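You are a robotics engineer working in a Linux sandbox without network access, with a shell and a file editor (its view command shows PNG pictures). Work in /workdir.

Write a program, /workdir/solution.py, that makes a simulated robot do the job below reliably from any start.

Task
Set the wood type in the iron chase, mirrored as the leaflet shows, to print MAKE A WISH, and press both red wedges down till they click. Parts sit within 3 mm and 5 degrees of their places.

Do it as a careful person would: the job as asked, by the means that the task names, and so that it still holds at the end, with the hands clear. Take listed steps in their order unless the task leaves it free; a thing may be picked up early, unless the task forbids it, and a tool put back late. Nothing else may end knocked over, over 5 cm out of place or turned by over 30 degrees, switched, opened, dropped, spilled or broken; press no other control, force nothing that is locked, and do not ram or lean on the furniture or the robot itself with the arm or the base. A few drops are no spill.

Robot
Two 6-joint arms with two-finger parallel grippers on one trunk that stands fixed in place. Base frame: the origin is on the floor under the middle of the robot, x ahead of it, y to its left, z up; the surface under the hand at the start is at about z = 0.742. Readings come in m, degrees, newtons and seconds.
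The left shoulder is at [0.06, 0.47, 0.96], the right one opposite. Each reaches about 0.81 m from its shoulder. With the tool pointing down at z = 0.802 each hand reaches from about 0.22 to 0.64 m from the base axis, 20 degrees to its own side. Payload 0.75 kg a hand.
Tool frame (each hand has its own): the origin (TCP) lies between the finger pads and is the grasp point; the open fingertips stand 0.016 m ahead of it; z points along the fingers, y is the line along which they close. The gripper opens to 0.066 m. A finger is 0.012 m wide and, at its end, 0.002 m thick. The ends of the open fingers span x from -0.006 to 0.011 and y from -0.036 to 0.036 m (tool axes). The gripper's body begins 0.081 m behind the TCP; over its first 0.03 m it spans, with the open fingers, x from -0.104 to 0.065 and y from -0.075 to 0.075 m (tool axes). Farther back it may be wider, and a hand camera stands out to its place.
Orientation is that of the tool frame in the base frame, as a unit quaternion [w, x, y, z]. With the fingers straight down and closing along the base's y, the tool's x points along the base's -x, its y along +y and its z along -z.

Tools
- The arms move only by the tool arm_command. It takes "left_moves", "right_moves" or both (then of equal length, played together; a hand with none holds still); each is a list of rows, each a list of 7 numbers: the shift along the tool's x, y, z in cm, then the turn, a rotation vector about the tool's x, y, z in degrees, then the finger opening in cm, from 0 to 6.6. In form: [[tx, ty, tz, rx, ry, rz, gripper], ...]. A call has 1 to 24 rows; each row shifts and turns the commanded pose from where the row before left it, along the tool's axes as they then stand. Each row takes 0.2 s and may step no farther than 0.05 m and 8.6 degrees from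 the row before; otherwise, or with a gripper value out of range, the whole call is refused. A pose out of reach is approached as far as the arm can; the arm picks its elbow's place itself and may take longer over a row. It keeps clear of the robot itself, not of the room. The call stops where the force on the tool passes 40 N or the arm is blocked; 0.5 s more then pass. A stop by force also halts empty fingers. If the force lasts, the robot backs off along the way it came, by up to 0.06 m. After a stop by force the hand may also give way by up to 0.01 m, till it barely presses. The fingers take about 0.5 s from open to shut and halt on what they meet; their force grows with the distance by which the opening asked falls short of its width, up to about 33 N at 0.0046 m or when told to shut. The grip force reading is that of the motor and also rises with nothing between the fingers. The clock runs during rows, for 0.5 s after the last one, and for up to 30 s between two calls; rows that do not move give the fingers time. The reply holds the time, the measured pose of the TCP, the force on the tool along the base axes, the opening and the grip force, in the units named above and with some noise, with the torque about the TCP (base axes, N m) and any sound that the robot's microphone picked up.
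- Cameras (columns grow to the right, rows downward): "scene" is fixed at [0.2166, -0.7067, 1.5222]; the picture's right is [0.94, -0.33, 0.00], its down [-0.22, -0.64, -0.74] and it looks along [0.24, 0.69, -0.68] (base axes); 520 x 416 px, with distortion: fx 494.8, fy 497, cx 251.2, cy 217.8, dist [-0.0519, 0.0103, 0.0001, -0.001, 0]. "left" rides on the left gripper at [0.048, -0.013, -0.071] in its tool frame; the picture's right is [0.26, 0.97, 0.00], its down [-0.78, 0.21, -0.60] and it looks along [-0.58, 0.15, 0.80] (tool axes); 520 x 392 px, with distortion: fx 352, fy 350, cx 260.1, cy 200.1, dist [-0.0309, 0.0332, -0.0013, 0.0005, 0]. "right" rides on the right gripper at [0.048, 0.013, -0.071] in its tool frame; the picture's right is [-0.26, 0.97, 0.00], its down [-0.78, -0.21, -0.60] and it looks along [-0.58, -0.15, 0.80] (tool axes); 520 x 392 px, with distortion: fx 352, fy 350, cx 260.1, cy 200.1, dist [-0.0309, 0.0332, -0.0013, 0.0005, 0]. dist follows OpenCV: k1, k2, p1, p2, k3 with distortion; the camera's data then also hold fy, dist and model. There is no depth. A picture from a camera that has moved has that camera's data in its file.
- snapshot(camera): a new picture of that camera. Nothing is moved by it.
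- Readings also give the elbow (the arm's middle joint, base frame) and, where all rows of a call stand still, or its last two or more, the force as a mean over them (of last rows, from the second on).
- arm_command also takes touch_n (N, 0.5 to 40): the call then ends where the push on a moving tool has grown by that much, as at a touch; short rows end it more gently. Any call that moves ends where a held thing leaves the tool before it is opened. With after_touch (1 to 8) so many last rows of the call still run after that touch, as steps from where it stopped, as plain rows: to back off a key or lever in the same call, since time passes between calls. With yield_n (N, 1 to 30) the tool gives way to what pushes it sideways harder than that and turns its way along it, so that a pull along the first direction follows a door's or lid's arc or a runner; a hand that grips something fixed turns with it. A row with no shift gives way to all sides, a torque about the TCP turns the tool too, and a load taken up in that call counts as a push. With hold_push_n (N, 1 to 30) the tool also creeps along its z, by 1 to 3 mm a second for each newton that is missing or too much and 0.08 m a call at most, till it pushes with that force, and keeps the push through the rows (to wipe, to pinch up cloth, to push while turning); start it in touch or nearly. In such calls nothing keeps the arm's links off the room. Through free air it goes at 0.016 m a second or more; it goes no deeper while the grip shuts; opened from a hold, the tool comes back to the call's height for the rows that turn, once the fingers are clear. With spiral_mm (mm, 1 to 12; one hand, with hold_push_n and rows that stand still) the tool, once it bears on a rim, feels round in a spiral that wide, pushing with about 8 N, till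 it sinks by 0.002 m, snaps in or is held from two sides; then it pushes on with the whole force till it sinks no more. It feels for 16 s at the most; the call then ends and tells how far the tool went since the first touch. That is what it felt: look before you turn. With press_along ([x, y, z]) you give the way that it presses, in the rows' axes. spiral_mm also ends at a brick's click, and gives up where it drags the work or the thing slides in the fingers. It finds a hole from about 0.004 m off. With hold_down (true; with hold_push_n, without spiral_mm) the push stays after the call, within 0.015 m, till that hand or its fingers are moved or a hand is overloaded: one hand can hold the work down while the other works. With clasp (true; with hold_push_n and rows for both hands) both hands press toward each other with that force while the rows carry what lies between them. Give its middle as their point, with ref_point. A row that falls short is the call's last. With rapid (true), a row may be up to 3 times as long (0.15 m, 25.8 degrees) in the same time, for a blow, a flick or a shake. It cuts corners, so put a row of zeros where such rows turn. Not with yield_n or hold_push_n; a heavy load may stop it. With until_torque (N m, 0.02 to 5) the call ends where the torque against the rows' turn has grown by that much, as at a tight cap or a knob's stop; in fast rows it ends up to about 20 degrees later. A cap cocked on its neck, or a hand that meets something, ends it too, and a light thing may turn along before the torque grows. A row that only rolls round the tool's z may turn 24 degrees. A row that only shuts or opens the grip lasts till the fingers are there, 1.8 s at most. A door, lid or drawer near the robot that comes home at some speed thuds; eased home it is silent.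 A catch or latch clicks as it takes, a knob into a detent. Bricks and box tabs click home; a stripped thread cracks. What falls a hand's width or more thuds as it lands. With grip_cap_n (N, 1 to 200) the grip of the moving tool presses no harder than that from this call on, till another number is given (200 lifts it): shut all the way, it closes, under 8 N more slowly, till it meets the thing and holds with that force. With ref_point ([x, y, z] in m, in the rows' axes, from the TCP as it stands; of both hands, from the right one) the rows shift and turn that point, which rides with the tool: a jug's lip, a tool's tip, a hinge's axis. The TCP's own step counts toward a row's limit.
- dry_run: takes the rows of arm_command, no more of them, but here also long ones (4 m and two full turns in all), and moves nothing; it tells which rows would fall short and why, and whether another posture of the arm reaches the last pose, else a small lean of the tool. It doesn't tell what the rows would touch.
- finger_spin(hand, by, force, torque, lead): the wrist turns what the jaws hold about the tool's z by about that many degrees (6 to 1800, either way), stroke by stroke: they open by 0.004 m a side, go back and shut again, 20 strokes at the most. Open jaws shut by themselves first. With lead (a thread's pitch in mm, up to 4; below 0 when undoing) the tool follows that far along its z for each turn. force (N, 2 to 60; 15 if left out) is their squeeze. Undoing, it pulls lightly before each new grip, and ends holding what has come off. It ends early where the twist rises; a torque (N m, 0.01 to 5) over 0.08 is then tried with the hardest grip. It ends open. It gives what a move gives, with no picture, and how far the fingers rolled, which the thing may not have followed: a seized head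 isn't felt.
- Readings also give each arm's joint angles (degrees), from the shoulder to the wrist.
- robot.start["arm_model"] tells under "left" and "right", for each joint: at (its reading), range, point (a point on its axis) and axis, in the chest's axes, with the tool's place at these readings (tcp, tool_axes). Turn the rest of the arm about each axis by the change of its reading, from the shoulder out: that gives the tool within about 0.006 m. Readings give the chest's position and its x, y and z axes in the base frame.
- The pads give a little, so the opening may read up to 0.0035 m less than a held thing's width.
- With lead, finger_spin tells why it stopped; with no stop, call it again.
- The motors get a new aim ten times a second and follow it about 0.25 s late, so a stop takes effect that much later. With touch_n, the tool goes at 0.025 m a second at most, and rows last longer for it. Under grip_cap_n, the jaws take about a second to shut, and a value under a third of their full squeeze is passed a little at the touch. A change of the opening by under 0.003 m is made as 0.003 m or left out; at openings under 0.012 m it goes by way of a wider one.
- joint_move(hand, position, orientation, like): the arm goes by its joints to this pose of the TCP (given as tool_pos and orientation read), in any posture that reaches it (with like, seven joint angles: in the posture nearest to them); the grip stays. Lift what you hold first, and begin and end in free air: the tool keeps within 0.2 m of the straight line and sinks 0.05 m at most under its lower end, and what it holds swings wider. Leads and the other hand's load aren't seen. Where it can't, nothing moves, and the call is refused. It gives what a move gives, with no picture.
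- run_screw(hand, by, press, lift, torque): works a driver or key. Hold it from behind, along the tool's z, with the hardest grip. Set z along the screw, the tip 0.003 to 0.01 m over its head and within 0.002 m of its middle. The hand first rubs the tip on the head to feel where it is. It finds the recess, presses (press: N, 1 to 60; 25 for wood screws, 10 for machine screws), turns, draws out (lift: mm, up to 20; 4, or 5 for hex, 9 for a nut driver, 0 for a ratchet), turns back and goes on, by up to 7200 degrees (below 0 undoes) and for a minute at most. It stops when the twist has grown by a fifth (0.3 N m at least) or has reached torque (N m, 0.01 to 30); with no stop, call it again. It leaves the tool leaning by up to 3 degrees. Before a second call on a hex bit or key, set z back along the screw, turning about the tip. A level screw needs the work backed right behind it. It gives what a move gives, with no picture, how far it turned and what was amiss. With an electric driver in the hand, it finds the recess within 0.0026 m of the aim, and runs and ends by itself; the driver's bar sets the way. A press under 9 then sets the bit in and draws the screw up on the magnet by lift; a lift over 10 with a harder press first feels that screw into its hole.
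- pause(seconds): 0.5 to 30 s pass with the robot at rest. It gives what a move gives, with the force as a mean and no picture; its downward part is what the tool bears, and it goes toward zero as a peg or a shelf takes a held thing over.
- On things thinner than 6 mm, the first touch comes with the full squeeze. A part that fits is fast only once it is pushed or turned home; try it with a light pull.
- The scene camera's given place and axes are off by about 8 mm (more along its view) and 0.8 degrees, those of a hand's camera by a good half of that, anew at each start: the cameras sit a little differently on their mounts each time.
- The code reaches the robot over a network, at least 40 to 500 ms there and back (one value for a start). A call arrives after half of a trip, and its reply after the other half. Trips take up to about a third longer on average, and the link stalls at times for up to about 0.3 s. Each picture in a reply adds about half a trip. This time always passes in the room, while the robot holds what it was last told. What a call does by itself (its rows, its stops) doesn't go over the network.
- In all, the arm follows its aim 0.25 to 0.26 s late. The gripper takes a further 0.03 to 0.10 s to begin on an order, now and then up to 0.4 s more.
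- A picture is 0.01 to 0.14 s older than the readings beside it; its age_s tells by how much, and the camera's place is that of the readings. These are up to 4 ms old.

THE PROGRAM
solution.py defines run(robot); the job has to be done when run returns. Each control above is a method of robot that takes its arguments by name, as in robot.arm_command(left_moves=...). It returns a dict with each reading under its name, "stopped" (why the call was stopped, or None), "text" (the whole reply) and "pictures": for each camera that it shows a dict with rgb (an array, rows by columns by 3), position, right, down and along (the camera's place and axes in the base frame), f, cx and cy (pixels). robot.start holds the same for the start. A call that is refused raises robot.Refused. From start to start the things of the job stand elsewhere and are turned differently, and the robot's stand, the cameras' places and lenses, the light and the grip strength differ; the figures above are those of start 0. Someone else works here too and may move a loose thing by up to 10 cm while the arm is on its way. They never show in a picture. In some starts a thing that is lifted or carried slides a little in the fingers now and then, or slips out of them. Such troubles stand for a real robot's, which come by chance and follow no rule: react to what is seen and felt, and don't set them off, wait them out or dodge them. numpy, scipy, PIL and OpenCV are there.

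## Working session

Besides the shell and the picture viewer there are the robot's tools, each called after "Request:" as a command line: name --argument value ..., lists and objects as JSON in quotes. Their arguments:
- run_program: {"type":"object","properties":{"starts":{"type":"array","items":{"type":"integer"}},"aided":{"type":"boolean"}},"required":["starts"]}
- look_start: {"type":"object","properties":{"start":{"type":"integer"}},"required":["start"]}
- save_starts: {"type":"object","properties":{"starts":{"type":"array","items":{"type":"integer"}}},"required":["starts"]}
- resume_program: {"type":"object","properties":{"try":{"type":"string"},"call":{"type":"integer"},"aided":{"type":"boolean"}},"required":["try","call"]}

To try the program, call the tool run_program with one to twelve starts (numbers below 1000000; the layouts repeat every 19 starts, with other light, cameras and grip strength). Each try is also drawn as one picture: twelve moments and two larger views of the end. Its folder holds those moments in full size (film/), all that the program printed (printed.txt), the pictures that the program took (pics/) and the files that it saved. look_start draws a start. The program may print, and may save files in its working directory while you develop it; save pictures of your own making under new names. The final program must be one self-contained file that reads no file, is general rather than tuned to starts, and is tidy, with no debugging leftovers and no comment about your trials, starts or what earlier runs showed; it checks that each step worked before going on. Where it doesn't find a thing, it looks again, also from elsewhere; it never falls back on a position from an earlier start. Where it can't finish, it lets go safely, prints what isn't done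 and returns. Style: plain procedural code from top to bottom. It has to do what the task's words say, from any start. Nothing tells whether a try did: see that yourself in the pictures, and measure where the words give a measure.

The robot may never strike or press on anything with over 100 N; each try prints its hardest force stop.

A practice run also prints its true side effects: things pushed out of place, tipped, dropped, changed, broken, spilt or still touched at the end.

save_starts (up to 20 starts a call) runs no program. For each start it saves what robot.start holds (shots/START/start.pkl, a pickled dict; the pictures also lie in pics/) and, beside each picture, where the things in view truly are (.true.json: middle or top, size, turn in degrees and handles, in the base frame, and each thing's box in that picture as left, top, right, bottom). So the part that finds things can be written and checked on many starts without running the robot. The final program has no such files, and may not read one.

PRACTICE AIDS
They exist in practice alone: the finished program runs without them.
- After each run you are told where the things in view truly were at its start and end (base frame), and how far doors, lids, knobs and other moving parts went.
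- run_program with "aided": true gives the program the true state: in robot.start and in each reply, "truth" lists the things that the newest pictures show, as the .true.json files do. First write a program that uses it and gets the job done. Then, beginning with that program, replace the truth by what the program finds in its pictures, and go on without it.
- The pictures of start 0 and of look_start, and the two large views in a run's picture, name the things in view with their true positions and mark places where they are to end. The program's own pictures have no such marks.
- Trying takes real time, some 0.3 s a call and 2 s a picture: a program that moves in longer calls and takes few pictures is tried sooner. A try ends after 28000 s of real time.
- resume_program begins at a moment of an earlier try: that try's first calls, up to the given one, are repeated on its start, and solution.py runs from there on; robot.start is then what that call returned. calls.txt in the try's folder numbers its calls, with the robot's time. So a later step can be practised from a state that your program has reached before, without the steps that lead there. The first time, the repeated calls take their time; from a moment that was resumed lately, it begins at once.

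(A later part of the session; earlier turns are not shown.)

```bash
cd /workdir && ls && wc -l src/*.py && cat src/10_geometry.py src/20_arms.py src/30_camera.py src/40_shapes.py
```

```text
__pycache__
base.py
build.sh
dev.py
e1.py
ed.py
exp1.py
exp2.py
exp3.py
exp4.py
grid.py
k1.py
k2.py
k3.py
k4.py
k5.py
layouts.py
lib.py
log.txt
mont.py
off.py
pics
resume.py
runs
shots
solution.py
src
src_010
start0
stat.sh
t.py
t1.py
t10.py
t11.py
t12.py
t13.py
t14.py
t15.py
t16.py
t17.py
t2.py
t3.py
t4.py
t5.py
t6.py
t7.py
t8.py
t9.py
tour.py
tplan.py
v
   91 src/10_geometry.py
  230 src/20_arms.py
  149 src/30_camera.py
  149 src/40_shapes.py
  166 src/50_seeing.py
  110 src/55_finding.py
  207 src/60_planning.py
  180 src/70_looking.py
  282 src/80_handling.py
   34 src/90_main.py
 1598 total
import functools
import re

import cv2
import numpy as np
from scipy.spatial.transform import Rotation

MM = 0.001
MAT = 0.742                     # height of the cutting mat
UP = np.array([0.0, 0.0, 1.0])
DOWN = np.diag([-1.0, 1.0, -1.0, 1.0])


class Trouble(Exception):
    """A step did not work out."""


# ---------------------------------------------------------------- poses

def shift(x, y, z):
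    pose = np.eye(4)
    pose[:3, 3] = x, y, z
    return pose


def turn(axis, degrees):
    """Turns about x, y or z; degrees may be an array."""
    angle = np.radians(degrees)
    i, j = {'x': (1, 2), 'y': (2, 0), 'z': (0, 1)}[axis]
    pose = np.tile(np.eye(4), np.shape(angle) + (1, 1))
    pose[..., i, i] = pose[..., j, j] = np.cos(angle)
    pose[..., j, i] = np.sin(angle)
    pose[..., i, j] = -np.sin(angle)
    return pose


def inverse(pose):
    out = np.array(pose)
    out[..., :3, :3] = np.swapaxes(pose[..., :3, :3], -1, -2)
    out[..., :3, 3] = -np.einsum('...ij,...j->...i', out[..., :3, :3], pose[..., :3, 3])
    return out


def apply(pose, points):
    return points @ np.swapaxes(pose[..., :3, :3], -1, -2) + pose[..., None, :3, 3]


def twist(v):
    """The pose with shift v[:3] and rotation vector v[3:]."""
    pose = shift(*v[:3])
    pose[:3, :3] = cv2.Rodrigues(np.array(v[3:], float))[0]
    return pose


def nudge(pose, v):
    """Shifts a pose by v[:3] and turns it about its own origin by v[3:], along the outer axes."""
    out = twist(v)
    out[:3, :3] = out[:3, :3] @ pose[:3, :3]
    out[:3, 3] += pose[:3, 3]
    return out


def change(start, end):
    """The nudge that takes start to end."""
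    spin = Rotation.from_matrix(end[:3, :3] @ start[:3, :3].T).as_rotvec()
    return np.r_[end[:3, 3] - start[:3, 3], spin]


def apart(a, b):
    """Distance and angle (degrees) between two poses."""
    v = change(a, b)
    return np.linalg.norm(v[:3]), np.degrees(np.linalg.norm(v[3:]))


def lifted(pose, height):
    return shift(0, 0, height) @ pose


def heading(pose):
    return np.degrees(np.arctan2(pose[1, 0], pose[0, 0]))


def hand_pose(position, yaw, pitch=0.0, roll=0.0):
    """Fingers down; a positive pitch raises the camera."""
    return shift(*position) @ turn('z', yaw) @ DOWN @ turn('y', pitch) @ turn('x', roll)


def spread(metres, degrees):
    return np.r_[np.ones(3) * metres, np.radians(np.ones(3) * degrees)]


# ---------------------------------------------------------------- arm model

# Joints: waist, shoulder (from upright), elbow (from straight), forearm roll, wrist pitch, wrist roll.
JOINT_LOW = np.array([-170.0, -20.0, 17.0, -100.0, 14.0, -168.0])
JOINT_HIGH = np.array([170.0, 77.0, 150.0, 100.0, 121.0, 168.0])
# A joint rests short of its aim (degrees): it sags and rubs with the hand's lever about it (per m).
SAG = np.array([0, 2.28, 1.54, 0, 2.2, 0])
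FRICTION = np.array([0.13, 0, 0, 0.18, 0.17, 0.18])
LOAD_FRICTION = np.array([0, 1.57, 1.34, 0, 0, 0])
MOTORS = [0, 1, 3, 4, 5, 6]                                 # their places in the readings
OPEN = 0.066
FINGERTIP = 0.016                                           # ahead of the TCP


def forward(arm, q):
    upper, fore, hand = arm['links']
    return (shift(*arm['shoulder']) @ turn('z', q[0]) @ turn('y', q[1]) @ shift(0, 0, upper)
            @ turn('y', q[2]) @ shift(0, 0, fore) @ turn('z', q[3]) @ turn('y', q[4])
            @ turn('z', q[5]) @ shift(0, 0, hand))


def backward(arm, pose):
    """Joint angles for one or many tool poses; the elbow is straight where a pose is too far."""
    upper, fore, hand = arm['links']
    wrist = pose[..., :3, 3] - hand * pose[..., :3, 2] - arm['shoulder']
    out = np.hypot(wrist[..., 0], wrist[..., 1])
    bend = np.arccos(np.clip((out ** 2 + wrist[..., 2] ** 2 - upper ** 2 - fore ** 2) / (2 * upper * fore), -1, 1))
    lean = np.arctan2(out, wrist[..., 2]) - np.arctan2(fore * np.sin(bend), upper + fore * np.cos(bend))
    waist = np.arctan2(wrist[..., 1], wrist[..., 0])
    r = turn('y', -np.degrees(lean + bend)) @ turn('z', -np.degrees(waist)) @ pose
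    return np.degrees(np.stack([waist, lean, bend, np.arctan2(r[..., 1, 2], r[..., 0, 2]),
                                np.arccos(np.clip(r[..., 2, 2], -1, 1)),
                                np.arctan2(r[..., 2, 1], -r[..., 2, 0])], -1))


def tool_at(arm, q):
    """Where the tool truly is at these joint readings."""
    return arm['base'] @ forward(arm, q + arm['offsets'])


def joints_for(arm, pose):
    return backward(arm, inverse(arm['base']) @ pose) - arm['offsets']


def margin(arm, pose):
    """Degrees left to the nearest joint limit; below zero the pose is out of reach."""
    q = joints_for(arm, pose)
    return np.minimum(q - JOINT_LOW, JOINT_HIGH - q).min(-1)


def read_pose(reply, side):
    w, x, y, z = reply[side + '_orientation']
    pose = shift(*reply[side + '_tool_pos'])
    pose[:3, :3] = Rotation.from_quat([x, y, z, w]).as_matrix()
    return pose


def frame(axes, position):
    pose = shift(*position)
    u, _, v = np.linalg.svd(np.transpose(axes))
    pose[:3, :3] = u @ v
    return pose


def camera_reading(picture):
    return frame([picture['right'], picture['down'], picture['along']], picture['position'])


def joint_axes(arm, q):
    """The six joints' axes, and the tool's motion for a turn of each (per radian)."""
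    pose = forward(arm, q)
    motion = np.transpose([change(pose, forward(arm, q + 1e-3 * e)) for e in np.eye(6)]) / np.radians(1e-3)
    return motion[3:].T, motion


def make_arm(robot, side):
    model = robot.start['arm_model'][side]
    chest = np.array(robot.start['chest position'])
    points = np.array([model['point'][1], model['point'][3], model['point'][5], model['tcp']]) + chest
    start = frame(model['tool_axes'], points[3])
    arm = {'robot': robot, 'side': side, 'shoulder': points[0],
           'links': np.linalg.norm(np.diff(points, axis=0), axis=1), 'base': np.eye(4), 'offsets': np.zeros(6),
           'given mount': inverse(start) @ camera_reading(robot.start['pictures'][side]),
           'sightings': [], 'avoid': [], 'drift': np.zeros(3),
           'aim': None, 'opening': OPEN, 'width': OPEN, 'load': None, 'push': 0.0, 'clicks': 0}
    arm['mount'] = arm['given mount']
    arm['q'] = backward(arm, start)
    arm['signs'] = np.sign((joint_axes(arm, arm['q'])[0] * np.array(model['axis'])[MOTORS]).sum(1))
    arm['zeros'] = arm['q'] - arm['signs'] * np.array(model['at'])[MOTORS]
    return arm


# ---------------------------------------------------------------- moving

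def tool(arm):
    return tool_at(arm, arm['q'])


def take_reading(arm, reply):
    """Merges the rounded joint angles with the finer reading of the tool's place."""
    q = arm['signs'] * np.array(reply[arm['side'] + '_joint angles'])[MOTORS] + arm['zeros']
    weights = 1 / spread(0.07 * MM, 0.07)
    system = np.r_[joint_axes(arm, q)[1] * weights[:, None], np.eye(6) / np.radians(0.035)]
    misfit = np.r_[change(forward(arm, q), read_pose(reply, arm['side'])) * weights, np.zeros(6)]
    arm['q'] = q + np.degrees(np.linalg.lstsq(system, misfit, rcond=None)[0])
    arm['width'] = reply[arm['side'] + '_gripper_width']
    arm['push'] = reply[arm['side'] + '_force'][2]
    arm['clicks'] += len(re.findall('heard.*(snap|click)', reply['text']))


def aim_for(arm, q, ways=0):
    """The aim that brings the joints to rest at q when they come these ways (-1, 0 or 1)."""
    axes, motion = joint_axes(arm, q)
    lever = motion[2] - np.cross(axes, 0.12 * forward(arm, q)[:3, 2])[:, 2]
    return q + SAG * lever + ways * (FRICTION + LOAD_FRICTION * np.abs(lever))


def command(arm, name, **arguments):
    """Gives a command and takes its readings. A stop or a refusal is a trouble."""
    try:
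        reply = getattr(arm['robot'], name)(**arguments)
    except arm['robot'].Refused as refusal:
        arm['aim'] = None
        raise Trouble(f'the robot refused a move: {refusal}')
    take_reading(arm, reply)
    if reply['stopped'] or 'out of reach' in reply['text']:
        arm['aim'] = None
        raise Trouble(f"the {arm['side']} arm stopped: {reply['stopped'] or 'out of reach'}")


def renew_aim(arm):
    """Rows are relative, so after a stop the robot is first given a pose that is known."""
    aim = forward(arm, aim_for(arm, arm['q']))
    orientation = np.roll(Rotation.from_matrix(aim[:3, :3]).as_quat(), 1)
    command(arm, 'joint_move', hand=arm['side'], position=aim[:3, 3].tolist(), orientation=orientation.tolist())
    arm['aim'] = aim


def play(arm, rows):
    """Plays rows of shifts and turns with the present opening."""
    for first in range(0, len(rows), 24):
        moves = [[*map(float, row), arm['opening'] * 100] for row in rows[first:first + 24]]
        command(arm, 'arm_command', **{arm['side'] + '_moves': moves})


def send(arm, aims, still=1):
    """Plays a list of joint aims."""
    if arm['aim'] is None:
        renew_aim(arm)
    rows = []
    for q in aims:
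        goal = shift(*arm['drift']) @ forward(arm, q)
        distance, angle = apart(arm['aim'], goal)
        pieces = int(max(distance / 0.049, angle / 8.5)) + 1
        step = change(arm['aim'], goal) / pieces
        for _ in range(pieces):
            axes = arm['aim'][:3, :3]
            rows.append([*(step[:3] @ axes * 100), *np.degrees(step[3:] @ axes)])
            arm['aim'] = nudge(arm['aim'], step)
    play(arm, rows + [np.zeros(6)] * still)


def joint_path(arm, goals, pace):
    """Joint angles, one set a row, along straight lines through the goals."""
    fine, lengths, q0 = [arm['q']], [0.0], arm['q']
    for goal in goals:
        q1 = joints_for(arm, goal)
        p0, p1 = tool_at(arm, q0)[:3, 3], goal[:3, 3]
        count = int(max(np.linalg.norm(p1 - p0) / 0.02, np.abs(q1 - q0).max() / 6)) + 2
        for t in np.arange(1, count + 1) / count:
            pose = tool_at(arm, q0 + t * (q1 - q0))
            pose[:3, 3] = p0 + t * (p1 - p0)
            q = joints_for(arm, pose)
            q[2] = max(q[2], JOINT_LOW[2] - 5)
            q[5] = (q[5] - fine[-1][5] + 180) % 360 - 180 + fine[-1][5]
            distance, angle = apart(forward(arm, fine[-1]), forward(arm, q))
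            lengths.append(lengths[-1] + max(distance / pace, angle / 8.0) + 1e-6)
            fine.append(q)
        q0 = q1
    total = lengths[-1]
    speeds = np.ones(int(np.ceil(total)) + (total > 0.6))
    speeds[[0, -1]] = 0.5
    marks = np.cumsum(speeds) / speeds.sum() * total
    return np.transpose([np.interp(marks, lengths, column) for column in np.transpose(fine)])


def move(arm, *goals, pace=0.04, still=1, learn=0.15):
    """Moves through the goals, aiming each joint ahead by its lag. In free air it learns from the miss."""
    reached, ways, aims = arm['q'].copy(), np.zeros(6), []
    for q in joint_path(arm, goals, pace):
        moving = np.abs(q - reached) > 0.04
        ways[moving] = np.sign(q - reached)[moving]
        reached[moving] = q[moving]
        aims.append(aim_for(arm, q, ways))
    try:
        send(arm, aims, still)
    except Trouble:
        arm['avoid'].append(goals[-1])
        raise
    arm['drift'] += still * learn * np.clip(change(tool(arm), goals[-1])[:3], -2.5 * MM, 2.5 * MM)


def settle(arm, goal, tolerance, tries=3):
    """Corrects until the tool is within the tolerance (x, y, z) of the goal, or nearly."""
    for _ in range(tries):
        miss = change(tool(arm), goal)
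        note('    settle', miss[:3] * 1000, np.degrees(miss[3:]))
        if np.linalg.norm(miss[:3] / tolerance) < 1 and np.linalg.norm(miss[3:]) < np.radians(0.8):
            break
        move(arm, nudge(goal, 0.15 * np.clip(miss, -0.003, 0.003)), learn=0.25)
    if apart(tool(arm), goal)[0] > 5 * MM:
        raise Trouble(f"the {arm['side']} hand does not get to its place")


def bear_down(arm, force):
    """From a touch, pushes straight down in steps until a click or this force: each joint is aimed by its lever."""
    start, clicks = tool(arm), arm['clicks']
    aim = backward(arm, shift(*-arm['drift']) @ arm['aim'])
    step = -0.33 * SAG * joint_axes(arm, arm['q'])[1][2]        # about 3 N
    for count in range(1, 17):
        send(arm, [aim + count * step], still=3)
        note('  pressed', count, arm['push'], change(start, tool(arm))[:3] * 1000)
        if arm['clicks'] > clicks or arm['push'] > force or apart(start, tool(arm))[0] > 10 * MM:
            break
    move(arm, tool(arm), still=0, learn=0)


def set_opening(arm, opening):
    arm['opening'] = float(np.clip(opening, 0, OPEN))
    play(arm, [np.zeros(6)] * 2)
# ---------------------------------------------------------------- pictures

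def project(view, points):
    """Pixels of points that are given in the camera's axes."""
    depth = np.maximum(points[..., 2], 0.005)
    x, y = points[..., 0] / depth, points[..., 1] / depth
    k1, k2, p1, p2, k3 = view['dist']
    r = np.minimum(x * x + y * y, 1.5)
    radial = 1 + r * (k1 + r * (k2 + r * k3))
    return np.stack([view['f'] * (x * radial + 2 * p1 * x * y + p2 * (r + 2 * x * x)) + view['cx'],
                     view['fy'] * (y * radial + p1 * (r + 2 * y * y) + 2 * p2 * x * y) + view['cy']], -1)


def pixels_of(view, points):
    return project(view, apply(inverse(view['pose']), points))


def rays(view, pixels):
    lens = np.array([[view['f'], 0, view['cx']], [0, view['fy'], view['cy']], [0, 0, 1]])
    flat = cv2.undistortPoints(np.array(pixels, float).reshape(-1, 1, 2), lens, np.array(view['dist'], float))
    return np.c_[flat.reshape(-1, 2), np.ones(len(flat))]


def on_level(camera, directions, height):
    along = directions @ camera[:3, :3].T
    return camera[:3, 3] + along * ((height - camera[2, 3]) / np.minimum(along[:, 2], -1e-3))[:, None]


def place_view(arm, view):
    view['tool'] = tool_at(arm, view['q'])
    view['pose'] = view['tool'] @ arm['mount']


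def look(arm):
    """A new picture from the arm's camera, with the camera's true pose."""
    view = dict(arm['robot'].snapshot(camera=arm['side'])['pictures'][arm['side']])
    view.update(q=arm['q'], width=arm['width'], side=arm['side'])
    keep('view', {k: x for k, x in view.items() if k != 'rgb'})
    place_view(arm, view)
    return view


# ---------------------------------------------------------------- calibration on the mat's grid

GRID, FINE_GRID = 0.05, 0.01


def grid_pixels(view):
    """Points on the thin bright lines of the green mat: pixels, normals and strengths."""
    smooth = cv2.medianBlur(view['rgb'], 9).astype(np.float32)
    green = (smooth[..., 1] > 1.17 * smooth[..., 0]) & (smooth[..., 1] > smooth[..., 2]) & (smooth[..., 1] > 40)
    green = cv2.erode(green.astype(np.uint8), np.ones((9, 9)), borderValue=0) > 0
    bright = cv2.GaussianBlur(np.log(view['rgb'].sum(2, dtype=np.float32) + 20), (0, 0), 1.3)
    gy, gx = np.gradient(bright)
    gxy, gxx = np.gradient(gx)
    gyy = np.gradient(gy, axis=0)
    mean, split = (gxx + gyy) / 2, np.hypot((gxx - gyy) / 2, gxy)
    across = 0.5 * np.arctan2(2 * gxy, gxx - gyy) + np.pi / 2
    nx, ny, strength = np.cos(across), np.sin(across), split - mean
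    step = (gx * nx + gy * ny) / np.maximum(strength, 1e-9)
    ridge = (green & (strength > 0.003) & (mean + split > -0.3 * strength)
             & (np.maximum(np.abs(step * nx), np.abs(step * ny)) < 0.55))
    rows, columns = np.nonzero(ridge)
    normals = np.c_[nx[ridge], ny[ridge]]
    return np.c_[columns, rows] + step[ridge, None] * normals, normals, strength[ridge]


def least_squares(residuals, size, weigh, rounds):
    """Reweighted Gauss-Newton from zero: the solution, its residuals, weights and Jacobian."""
    x = np.zeros(size)
    for _ in range(rounds):
        r = residuals(x)
        jacobian = np.stack([(residuals(x + 1e-6 * e) - r) / 1e-6 for e in np.eye(size)], 1)
        w = weigh(r)
        x = x - np.linalg.lstsq(jacobian * np.sqrt(w)[:, None], r * np.sqrt(w), rcond=None)[0]
    return x, residuals(x), w, jacobian


def pose_on_grid(view):
    """The camera's pose that the grid shows (up to whole squares) and its covariance, or None."""
    pixels, normals, strength = grid_pixels(view)
    if len(pixels) < 500:
        return None
    camera = view['pose']
    ray, ray_along, ray_across = (rays(view, pixels + d) for d in (0, normals[:, ::-1] * [-1, 1], normals))
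    spots = on_level(camera, ray, MAT)
    run = np.abs(on_level(camera, ray_along, MAT) - spots)
    keep = (run[:, :2].min(1) < 0.27 * run.max(1)) & (np.linalg.norm(spots - camera[:3, 3], axis=1) < 0.5)
    keep &= np.arange(len(keep)) % (keep.sum() // 4000 + 1) == 0
    ray, ray_along, ray_across, strength = ray[keep], ray_along[keep], ray_across[keep], strength[keep]
    axis = np.argmin(run[keep, :2], 1)
    if min((axis == 0).sum(), (axis == 1).sum()) < 150:
        return None
    every = np.arange(len(axis))

    def coordinate(pose, directions=ray):
        return on_level(pose, directions, MAT)[every, axis]

    planes = np.cross(ray, ray_along)
    planes /= np.linalg.norm(planes, axis=1)[:, None]
    spin = least_squares(lambda v: (planes @ nudge(camera, np.r_[0, 0, 0, v])[:3, :3].T)[every, 1 - axis],
                         3, lambda r: strength / (1 + (r / 0.03) ** 2), 10)[0]
    camera = nudge(camera, np.r_[0, 0, 0, spin])
    heights = np.arange(-25, 26) * MM
    phases = np.array([[(strength ** 2 * np.exp(2j * np.pi * coordinate(lifted(camera, h)) / GRID))[axis == a].sum()
                        for a in (0, 1)] for h in heights])
    best = np.argmax(np.abs(phases).sum(1))
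    camera = shift(*(-np.angle(phases[best]) * GRID / (2 * np.pi)), heights[best]) @ camera
    for period, slack, power in ((GRID, 6, 2), (GRID, 3, 2), (GRID, 1.5, 2), (FINE_GRID, 1, 1), (FINE_GRID, 0.5, 1)):
        lines = np.round(coordinate(camera) / period) * period
        pixel = np.abs(coordinate(camera, ray_across) - coordinate(camera)) + 1e-5
        v, r, w, jacobian = least_squares(lambda v: (coordinate(nudge(camera, v)) - lines) / pixel, 6,
                                          lambda r: strength ** power / (1 + (r / slack) ** 2) ** 2, 6)
        camera = nudge(camera, v)
        if abs(camera[2, 3] - view['pose'][2, 3]) > 0.03 or apart(camera, view['pose'])[1] > 12:
            return None
    if np.average(np.abs(r) < 0.7, weights=strength) < 0.7:
        return None
    camera[:2, 3] -= np.round((camera[:2, 3] - view['pose'][:2, 3]) / GRID) * GRID
    information = jacobian.T @ (jacobian * w[:, None]) / w.sum() * len(r) / 10
    return camera, np.linalg.inv(information) + np.diag(spread(0.2 * MM, 0.04) ** 2)


CALIBRATION_SPREAD = np.r_[np.radians([1.5, 1.5, 1.5, 3.5, 3.5, 3.5]), 0.03, 0.03, 0.006,
                           np.radians([0.4, 0.4]), spread(0.005, 0.6)]


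def set_calibration(arm, x):
    arm['offsets'] = np.degrees(x[:6])
    arm['base'] = shift(*arm['shoulder']) @ twist(np.r_[x[6:11], 0]) @ shift(*-arm['shoulder'])
    arm['mount'] = twist(x[11:]) @ arm['given mount']


def calibrate(arm):
    """Fits the joints' zeros, the arm's foot and the camera's seat to poses seen on the grid."""
    sightings = arm['sightings']

    def residuals(x):
        set_calibration(arm, x)
        errors = [weight @ change(tool_at(arm, q) @ arm['mount'], seen) for q, seen, weight in sightings]
        return np.concatenate(errors + [x / CALIBRATION_SPREAD])

    def weigh(r):
        misfit = (r[:6 * len(sightings)].reshape(-1, 6) ** 2).mean(1)
        return np.r_[np.repeat(1 / (1 + misfit / max(4, 3 * np.median(misfit))), 6), np.ones(len(CALIBRATION_SPREAD))]

    set_calibration(arm, least_squares(residuals, len(CALIBRATION_SPREAD), weigh, 6)[0])




# ---------------------------------------------------------------- shapes (mm)

def mirrored(half):
    return half + [(-x, y) for x, y in half[::-1] if x]


def doubled(half):
    return half + [(-x, -y) for x, y in half]


def ring(radii, middle):
    angles = np.arange(len(radii)) * 2 * np.pi / len(radii)
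    return list(zip(-np.sin(angles) * radii, np.cos(angles) * radii + middle))


def rectangle(x, y, middle=0.0):
    return [(x / 2, middle - y / 2), (x / 2, middle + y / 2), (-x / 2, middle + y / 2), (-x / 2, middle - y / 2)]


# Outlines run counter-clockwise, holes clockwise.
GLYPHS = {
    'M': [mirrored([(3, -15), (8.6, 2.8), (8.6, -15), (14.5, -15), (14.5, 15), (6.5, 15), (0, -5.5)])],
    'A': [mirrored([(4, -10), (5.6, -15), (11.5, -15), (3, 15)]), [(-2.7, -5), (0, 4.9), (2.7, -5)]],
    'K': [[(11, -15), (11, 15), (5, 15), (5, 0.7), (-4.1, 15), (-11, 15), (-2.9, 2), (-11, -15), (-4.3, -15),
           (1.4, -3.5), (5, -5.4), (5, -15)]],
    'E': [[(9, -15), (9, 15), (-9, 15), (-9, 9.5), (3, 9.5), (3, 3), (-5.1, 3), (-5.1, -2.4), (3, -2.4),
           (3, -9.5), (-9, -9.5), (-9, -15)]],
    'star': [ring(np.array([16.2, 6.7] * 5), -1.3)],
    'W': [mirrored([(0, 3.4), (4.1, -15), (10, -15), (16.5, 15), (10.5, 15), (6.7, -2.3), (2.7, 15)])],
    'I': [rectangle(6, 30)],
    'S': [doubled([(-4.6, 5.9), (-3.2, 8.8), (0, 9.3), (2.5, 8.8), (3.1, 6.2), (-8.8, -3.8), (-9.9, -7.8),
                   (-7.6, -11.7), (-3.5, -14.2), (0, -14.8), (3.9, -14.3), (7.4, -12.5), (9.5, -8.4)])],
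    'H': [doubled([(4.5, -2.7), (4.5, -15), (10.5, -15), (10.5, 15), (4.5, 15), (4.5, 2.7)])],
    '!': [mirrored([(1.9, -5.4), (3.6, 15)]), ring(np.full(10, 3.6), -11.4)],
}
WIDTHS = {'M': 33, 'A': 27, 'K': 26, 'E': 22, 'spacer': 13, 'star': 36, 'W': 37, 'I': 12, 'S': 24, 'H': 25, '!': 14}
SIZES = {kind: np.array([width, 34, 21]) * MM for kind, width in WIDTHS.items()}
SIZES.update(wedge=np.array([16, 33, 30]) * MM, chase=np.array([193.4, 120, 16]) * MM,
             tray=np.array([330, 210, 16]) * MM)
RELIEF = 2 * MM
TRAY_FLOOR = 10 * MM
WEDGE_PROFILE = mirrored([(5, -15), (8, -5), (8, 15)])
STRIPE = rectangle(180, 3.2, -58.4)
LIGHT, TINT, CREASE = range(3)              # an edge is a drop in lightness, in tint, or any change of lightness


ROWS = {0.0285: ('M', 'A', 'K', 'E', 'spacer', 'A', 'wedge'), -0.0285: ('star', 'W', 'I', 'S', 'H', '!', 'wedge')}
ROW_END = 0.0823                            # from the chase's middle to a channel's end
CHANNEL = np.array([164.8, 34.6, 12]) * MM


def slot_in_chase(middle, index):
    """What goes to this place of a row, and its pose in the chase's axes."""
    kinds = ROWS[middle]
    width, _, height = SIZES[kinds[index]]
    along = ROW_END - sum(SIZES[kind][0] for kind in kinds[:index]) - width / 2
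    return kinds[index], shift(along, middle, SIZES['chase'][2] / 2 - CHANNEL[2] + height / 2)


SLOTS = [slot_in_chase(middle, index) for middle in ROWS for index in range(6)]
SLOTS += [slot_in_chase(middle, 6) for middle in ROWS]
TYPE_SLOTS, WEDGE_SLOTS = range(12), range(12, 14)


def sides(outline, height):
    """Start, end and outward normal of each side of an outline."""
    starts = np.c_[np.array(outline) * MM, np.full(len(outline), height)]
    ends = np.roll(starts, -1, 0)
    normals = np.cross(ends - starts, UP)
    return zip(starts, ends, normals / np.linalg.norm(normals, axis=1)[:, None])


def edge(start, end, darker, first, second, layer):
    """Points along an edge. It shows where both first and second face the camera."""
    length = np.linalg.norm(end - start)
    count = int(length / (1.5 * MM + length / 100)) + 1
    points = start + np.outer((np.arange(count) + 0.5) / count, end - start)
    return np.c_[points, np.tile(np.r_[darker, first, second, layer], (count, 1))]


def creases(outline, height):
    """The edges of a convex prism, once for each of the two faces that meet there."""
    walls, lift = list(sides(outline, -height / 2)), UP * height
    for (start, end, normal), before in zip(walls, walls[-1:] + walls):
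        for a, b, one, other in ((start, end, normal, -UP), (start + lift, end + lift, normal, UP),
                                 (start, start + lift, normal, before[2])):
            for face, neighbour in ((one, other), (other, one)):
                out = neighbour - face * (neighbour @ face)
                yield a, b, out / np.linalg.norm(out), face, neighbour


def turned(edges, pose):
    rows = np.array(edges)
    rows[:, :12] = (rows[:, :12].reshape(-1, 3) @ pose[:3, :3].T).reshape(-1, 12)
    return rows


def placed(edges, pose):
    rows = turned(edges, pose)
    rows[:, :3] += pose[:3, 3]
    return rows


@functools.cache
def edges_of(kind, up):
    """The edges that show on a thing whose axis `up` points upward. A tuple of slots is the chase with their type."""
    if isinstance(kind, tuple):
        return np.concatenate([edges_of('chase', up)] + [placed(edges_of(SLOTS[slot][0], up), SLOTS[slot][1])
                                                         for slot in kind if SLOTS[slot][0] in GLYPHS])
    if kind == 'wedge top':
        rows = edges_of('wedge', up)
        return rows[rows[:, 2] > SIZES['wedge'][2] / 2 - MM]
    x, y, z = SIZES[kind]
    if kind == 'wedge':
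        body, up = list(creases(WEDGE_PROFILE, y)), up @ turn('x', 90)[:3, :3]
        rows = [edge(a, b, out, face, -other, TINT) for a, b, out, face, other in body]
        rows += [edge(a, b, out, face, other, CREASE) for a, b, out, face, other in body if (face - other) @ up > 0.6]
        return turned(np.concatenate(rows), turn('x', 90))
    body = creases(rectangle(x / MM, y / MM), z)
    if kind in WIDTHS:
        rows = [edge(a, b, out, face, face, LIGHT) for a, b, out, face, _ in body if face @ up > 0.9]
    else:
        rows = [edge(a, b, out, face, -other, TINT) for a, b, out, face, other in body]
    for outline in GLYPHS.get(kind, []):
        rows += [edge(a, b, -out, UP, out, LIGHT) for a, b, out in sides(outline, z / 2)]
        rows += [edge(a, b, -out, UP, -out, LIGHT) for a, b, out in sides(outline, z / 2 + RELIEF)]
    if kind == 'chase':
        rows += [edge(a, b, out, UP, UP, LIGHT) for a, b, out in sides(STRIPE, z / 2)]
    return np.concatenate(rows)


def top_axis(pose):
    """Which of a thing's own axes points upward."""
    k = np.argmax(np.abs(pose[2, :3]))
    return tuple(np.eye(3)[k] * np.sign(pose[2, k]))


def twins(kind):
    """The turns after which a thing looks the same."""
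    axes = 'zxy' if kind == 'spacer' else 'z' if kind in ('H', 'I', 'S', 'wedge', 'tray') else ''
    return [np.eye(4)] + [turn(axis, 180) for axis in axes]


def finger_points(opening, sign, depths):
    """Corners of a finger's cross-sections, so far behind its tip, in the tool's axes."""
    return np.array([(x, sign * (opening / 2 + y), FINGERTIP - d) for d in depths
                     for x in (-2.5 * MM - 0.16 * d, 7.5 * MM + 0.25 * d) for y in (0, 1.5 * MM + 0.37 * d)])
```

```bash
cd /workdir && cat src/80_handling.py src/90_main.py
```

```text
# ---------------------------------------------------------------- picking up and putting down

def holding(arm):
    load = arm['load']
    return load is not None and -4.5 * MM < arm['width'] - gripped_width(load['kind'], inverse(load['pose'])) < 3 * MM


def rise(arm, height):
    """Goes straight up, as far as that is within reach."""
    while height > 0.02 and margin(arm, lifted(tool(arm), height)) < -4:
        height -= 0.005
    move(arm, lifted(tool(arm), height), pace=0.012)


def grip(arm, kind, grasp, goal):
    """Shuts the fingers on a part that this grasp would hold with the tool at the goal."""
    set_opening(arm, 0)
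    held = inverse(grasp)
    held[[0, 2], 3] += (inverse(tool(arm)) @ goal)[[0, 2], 3]
    arm['load'] = {'kind': kind, 'pose': held}
    note('  width', arm['width'] * 1000, gripped_width(kind, grasp) * 1000)
    if not holding(arm):
        raise Trouble('the fingers did not close on the part')


def pick(scene, step):
    """Looks at the part from close by and grips it. False if it is not as it was thought to be."""
    arm, part = step['arm'], step['part']
    before = part['pose']

    def grasp():
        return nudge(part['pose'], np.radians([0, 0, 0, 0, 0, step['skew']])) @ step['grasp']

    take_turn(scene, arm)
    set_opening(arm, step['opening'] + 10 * MM)
    viewpoint = lifted(grasp() @ shift(0, 0, -0.04), 0.012)
    travel(scene, arm, lifted(viewpoint, max(0, -room_under(height_map(scene), viewpoint, arm['opening']))))
    recognise(scene, [look(arm)], before[:3, 3], 0.065)
    if not any(other is part for other in scene['loose']):
        if part['kind'] in missing_kinds(scene):
            search_near(scene, before[:3, 3])
        return False
    goal = grasp()
    if margin(arm, goal) < -2 or room_under(height_map(scene, without=part), goal, step['opening']) < 0:
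        note('no longer clear')
        return False
    tips = apply(goal, TIP[None])[0, 2]
    hover = lifted(goal, corners(part['kind'], part['pose'])[:, 2].max() + 9 * MM - tips)
    arm['opening'] = step['opening']
    move(arm, hover, pace=0.015)
    settle(arm, hover, np.array([1.5, 1.5, 3]) * MM)
    move(arm, goal, pace=0.007, learn=0)
    note('  at grasp', change(goal, tool(arm))[:3] * 1000)
    if tool(arm)[2, 3] - goal[2, 3] > 5.5 * MM:
        raise Trouble('the fingers met something on their way down')
    settle(arm, goal, np.array([3, 3, 2.5]) * MM, tries=1)
    scene['loose'] = [other for other in scene['loose'] if other is not part]
    grip(arm, part['kind'], step['grasp'], goal)
    return True


def check_load(arm):
    """Sees how the part sits in the fingers now. Returns what the picture shows around it."""
    if not holding(arm):
        raise Trouble('the part has left the fingers')
    view, kind = look(arm), arm['load']['kind']
    angles = (0, -15, 15) if kind in GLYPHS else (0,)           # a plain part does not show how it is turned
    freedom = np.r_[np.array([3, 0.5, 3]) * MM, np.radians([1, 4 * (kind in GLYPHS), 1.5])]
    guesses = [view['tool'] @ nudge(arm['load']['pose'], [x * MM, 0, z * MM, 0, np.radians(angle), 0])
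               for angle in angles for z in (0, 5, -5, 10) for x in (0, -5, 5)]
    pose, score, coverage = best_fit([view], kind, guesses, np.kron(np.eye(2), view['tool'][:3, :3]) * freedom)
    note('  load' if score > CONVINCING - 0.05 else '  load unclear', round(score, 2), round(coverage, 2), change(arm['load']['pose'], inverse(view['tool']) @ pose) * np.repeat([1000, 57.3], 3))
    if score > CONVINCING - 0.05:
        arm['load']['pose'] = inverse(view['tool']) @ pose
        keep('held', (kind, pose))
    return past(view, kind, view['tool'] @ arm['load']['pose'])


def tool_for(arm, place):
    """The tool's pose that brings its load to a place."""
    goal = place @ inverse(arm['load']['pose'])
    if margin(arm, goal) < -4:
        raise Trouble('the place is out of reach with the part held like this')
    return goal


def release(arm, play):
    """Opens a little and rises. Returns the part, at the pose where it was let go."""
    part = {'kind': arm['load']['kind'], 'pose': tool(arm) @ arm['load']['pose']}
    arm['load'] = None
    set_opening(arm, arm['width'] + play)
    rise(arm, 0.035)
    return part


def put_down(scene, arm, place):
    travel(scene, arm, tool_for(arm, lifted(place, 0.014)))
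    check_load(arm)
    goal = tool_for(arm, place)
    lowest = room_under(height_map(scene), goal, arm['width'] + 10 * MM)
    move(arm, lifted(goal, 0.008), lifted(goal, np.clip(-lowest, -3 * MM, 4 * MM)), pace=0.005, learn=0)
    note('  put', change(goal, tool(arm))[:3] * 1000, lowest * 1000)
    if tool(arm)[2, 3] - goal[2, 3] > 7 * MM:
        raise Trouble('something lies where the part was to be put down')
    part = release(arm, 11 * MM)
    part['pose'] = shift(*part['pose'][:2, 3] - place[:2, 3], 0) @ place
    scene['loose'].append(part)


def lay_aside(scene, arm):
    """Puts the load on a free spot nearby, but not here, lying as it best can."""
    heights, kind = height_map(scene), arm['load']['kind']
    places = resting_places(scene, heights, kind, RESTS, tool(arm)[:2, 3])
    costs = grasp_costs(arm, heights, kind, places, inverse(arm['load']['pose'])[None], (10 * MM,))[0][:, 0]
    away = distances(places, tool(arm))
    costs += away + (places[:, 2, 2] < 0.9) + 3 * (away < 0.12)
    if costs.min(initial=NEVER) >= NEVER:
        raise Trouble('there is no free spot for the part')
    put_down(scene, arm, places[np.argmin(costs)])


def free_hand(scene, arm):
    """Lays a load aside, or lets go of whatever the fingers touch, and rises."""
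    if holding(arm):
        lay_aside(scene, arm)
    else:
        arm['load'] = None
        set_opening(arm, max(arm['width'] + 6 * MM, arm['opening']))
        rise(arm, 0.04)


def recover(scene):
    """After a trouble: frees the hands and looks what has become of things."""
    for arm in scene['arms'].values():
        place = tool(arm)[:3, 3]
        if arm['load'] or place[2] < MAT + 0.07:
            scene['loose'] = [part for part in scene['loose'] if np.linalg.norm(part['pose'][:3, 3] - place) > 0.04]
            free_hand(scene, arm)
            search_near(scene, np.r_[place[:2], MAT + 0.015])


# ---------------------------------------------------------------- setting the type

def insert(scene, arm, slot):
    """Lowers the load into the channel a little short of its slot, slides it home and lets go."""
    kind, rim = arm['load']['kind'], MAT + SIZES['chase'][2]
    short = 0.4 * MM if kind == 'wedge' else 4 * MM
    travel(scene, arm, tool_for(arm, slot_pose(scene, slot) @ shift(-short, 0, 0.036)))
    for aside in np.array([0, 0, 1.5, -1.5, 2.5, -2.5]) * MM:
        if not follow_chase(scene, [check_load(arm)]):
            raise Trouble('the chase is not where it was')
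        entry = tool_for(arm, slot_pose(scene, slot) @ shift(-short, aside, 0))
        tips = apply(entry, np.r_[finger_points(arm['width'], -1, [0]), finger_points(arm['width'], 1, [0])])
        hover, low = lifted(entry, CHANNEL[2] + 3.5 * MM), lifted(entry, max(MM, rim + 1.5 * MM - tips[:, 2].min()))
        move(arm, hover, pace=0.008)
        settle(arm, hover, np.array([0.8, 2, 2.5]) * MM)
        move(arm, low, pace=0.004, learn=0)
        note('  down', change(low, tool(arm))[:3] * 1000, 'spare', round((low - entry)[2, 3] * 1000, 1), arm['push'])
        if tool(arm)[2, 3] < low[2, 3] + 3 * MM:
            break
        move(arm, lifted(hover, 0.012), pace=0.008, learn=0)
    else:
        raise Trouble('the part does not go into the channel')
    if kind != 'wedge':
        along, across = scene['chase'][:3, :2].T
        guided = across * (across @ change(low, tool(arm))[:3])
        move(arm, shift(*along * (short + 3 * MM) + guided) @ low, pace=0.003, learn=0)
        note('  slid', change(low, tool(arm))[:3] * 1000)
    release(arm, 9 * MM)


def seen_in_slot(scene, views, slot, least):
    """How far a part lies from its slot (along the row, across and upward), or None if it is not seen there."""
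    kind, pose = SLOTS[slot][0], slot_pose(scene, slot)
    freedom = np.kron(np.eye(2), pose[:3, :3]) * np.r_[np.array([3, 0.5, 2]) * MM, np.radians([0.5, 2, 1])]
    guesses = [pose @ shift(x * MM, 0, z * MM) for z in (0, 5, 10) for x in (0, -4)]
    seen, score, _ = best_fit(views, 'wedge top' if kind == 'wedge' else kind, guesses, freedom)
    note('  in slot', kind, round(score, 2), change(np.eye(4), inverse(pose) @ seen) * np.repeat([1000, 57.3], 3))
    keep('slot', (kind, seen))
    return (inverse(pose) @ seen)[:3, 3] if score > least and apart(pose, seen)[1] < 6 else None


def grip_in_slot(scene, arm, slot, grasp):
    """Takes up a part that sits badly in its slot; the closing fingers straighten it."""
    kind, goal = SLOTS[slot][0], lifted(slot_pose(scene, slot) @ grasp, 3 * MM)
    set_opening(arm, gripped_width(kind, grasp) + 22 * MM)
    move(arm, lifted(goal, 0.025), goal, pace=0.007, learn=0)
    grip(arm, kind, grasp, goal)


def set_part(scene, step, slot):
    """Sets the held part in its slot, and again if it is not then seen to sit there."""
    arm, kind = step['arm'], SLOTS[slot][0]
    arm['load']['pose'] = arm['load']['pose'] @ step['twin']
    for attempt in range(3):
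        if attempt:
            grip_in_slot(scene, arm, slot, inverse(step['twin']) @ step['grasp'])
        insert(scene, arm, slot)
        views = [look(arm)]
        follow_chase(scene, views)
        offset = seen_in_slot(scene, views, slot, CONVINCING)
        if offset is not None and offset[0] > -3 * MM and offset[2] < (6 if kind == 'wedge' else 3.5) * MM:
            scene['set'].append({'kind': kind, 'pose': slot_pose(scene, slot)})
            return
    raise Trouble('the part does not sit in its slot')


def fill_slot(scene, slot):
    """Brings a part of the right kind to a slot, in as many moves as that takes."""
    kind, searches, troubled = SLOTS[slot][0], 0, False
    for _ in range(20):
        try:
            if troubled:
                recover(scene)
                troubled = False
            for part in scene['loose']:
                if kind == part['kind'] == 'wedge' and not part.get('checked'):
                    check_taper(scene, part)
            step = best_step(scene, kind, slot_pose(scene, slot))
            if step is None:
                searches += 1
                if searches > 2:
                    break
                search_everywhere(scene)
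                continue
            note('STEP', kind, step['arm']['side'], 'final' * int(step['final']), round(step['cost'], 1), step['skew'], step['part']['pose'][:3, 3] * 1000, '->', step.get('to', np.eye(4))[:3, 3] * 1000)
            if not pick(scene, step):
                continue
            if step['final']:
                return set_part(scene, step, slot)
            put_down(scene, step['arm'], step['to'])
        except Trouble as trouble:
            note('TROUBLE', trouble)
            troubled = True
    raise Trouble(f'the part "{kind}" could not be set')


def press(scene, slot, force):
    """Presses on the top of a part in its slot with the closed fingertips."""
    arm, kind = scene['arms']['left'], SLOTS[slot][0]
    top = slot_pose(scene, slot)[:3, 3] + UP * (SIZES[kind][2] / 2 + RELIEF * (kind in GLYPHS) + MM)
    poses = np.array([hand_pose(top, heading(scene['chase']) + yaw, pitch) @ shift(*-TIP)
                      for pitch in (0, 5, -5, 10, -10, 20, -20) for yaw in (0, 180)])
    goal = min(poses[np.flatnonzero(margin(arm, poses) > 3)[:2]], default=poses[0],
               key=lambda pose: apart(pose, tool(arm))[1])
    take_turn(scene, arm)
    arm['opening'] = 4 * MM
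    travel(scene, arm, lifted(goal, 9 * MM))
    settle(arm, lifted(goal, 9 * MM), np.array([2, 1.2, 3]) * MM)
    move(arm, goal, pace=0.004, learn=0)
    bear_down(arm, force)
    rise(arm, 0.035)


def lock(scene, slot, clicks):
    """Presses a wedge down until the count of clicks has grown."""
    arm = scene['arms']['left']
    for _ in range(4):
        if arm['clicks'] > clicks:
            break
        try:
            press(scene, slot, 32)
        except Trouble as trouble:
            note('TROUBLE', trouble)
            rise(arm, 0.035)
        if arm['clicks'] == clicks:
            look_at_chase(scene)
    return arm['clicks'] > clicks


def inspect(scene):
    """Looks over all that is set and presses down what stands high. Returns the slots that are not right."""
    for attempt in range(3):
        views = look_at_chase(scene)
        offsets = {slot: seen_in_slot(scene, views, slot, 0.2) for slot in range(len(scene['set']))}
        high = [slot for slot, offset in offsets.items() if offset is not None and offset[2] > 2.8 * MM]
        if not high or attempt == 2:
            return [slot for slot, offset in offsets.items() if offset is None or np.abs(offset).max() > 3 * MM]
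        for slot in high:
            press(scene, slot, 14)


def withdraw(scene):
    """Lays down what is still held and takes the hands clear."""
    for arm in scene['arms'].values():
        for _ in range(3):
            try:
                if arm['load'] or tool(arm)[2, 3] < MAT + 0.05:
                    free_hand(scene, arm)
                park(scene, arm)
                break
            except Trouble as trouble:
                print('While withdrawing:', trouble)


def run(robot):
    scene = {'arms': {side: make_arm(robot, side) for side in ('left', 'right')}, 'loose': [], 'set': []}
    keep('scene', scene)
    try:
        survey(scene)
        note([(p['kind'], round(p['support'], 2)) for p in scene['loose']])
        for slot in TYPE_SLOTS:
            fill_slot(scene, slot)
        inspect(scene)
        for slot in WEDGE_SLOTS:
            clicks = scene['arms']['left']['clicks']
            fill_slot(scene, slot)
            if not lock(scene, slot, clicks):
                print('Not done: a wedge has not clicked')
        for slot in inspect(scene):
            print(f'Not sure: the part "{SLOTS[slot][0]}" is not seen to sit in its place')
    except Trouble as trouble:
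        print(f'Not done: {trouble}; still to be set:', ', '.join(kinds_to_set(scene)) or 'nothing')
    withdraw(scene)
```

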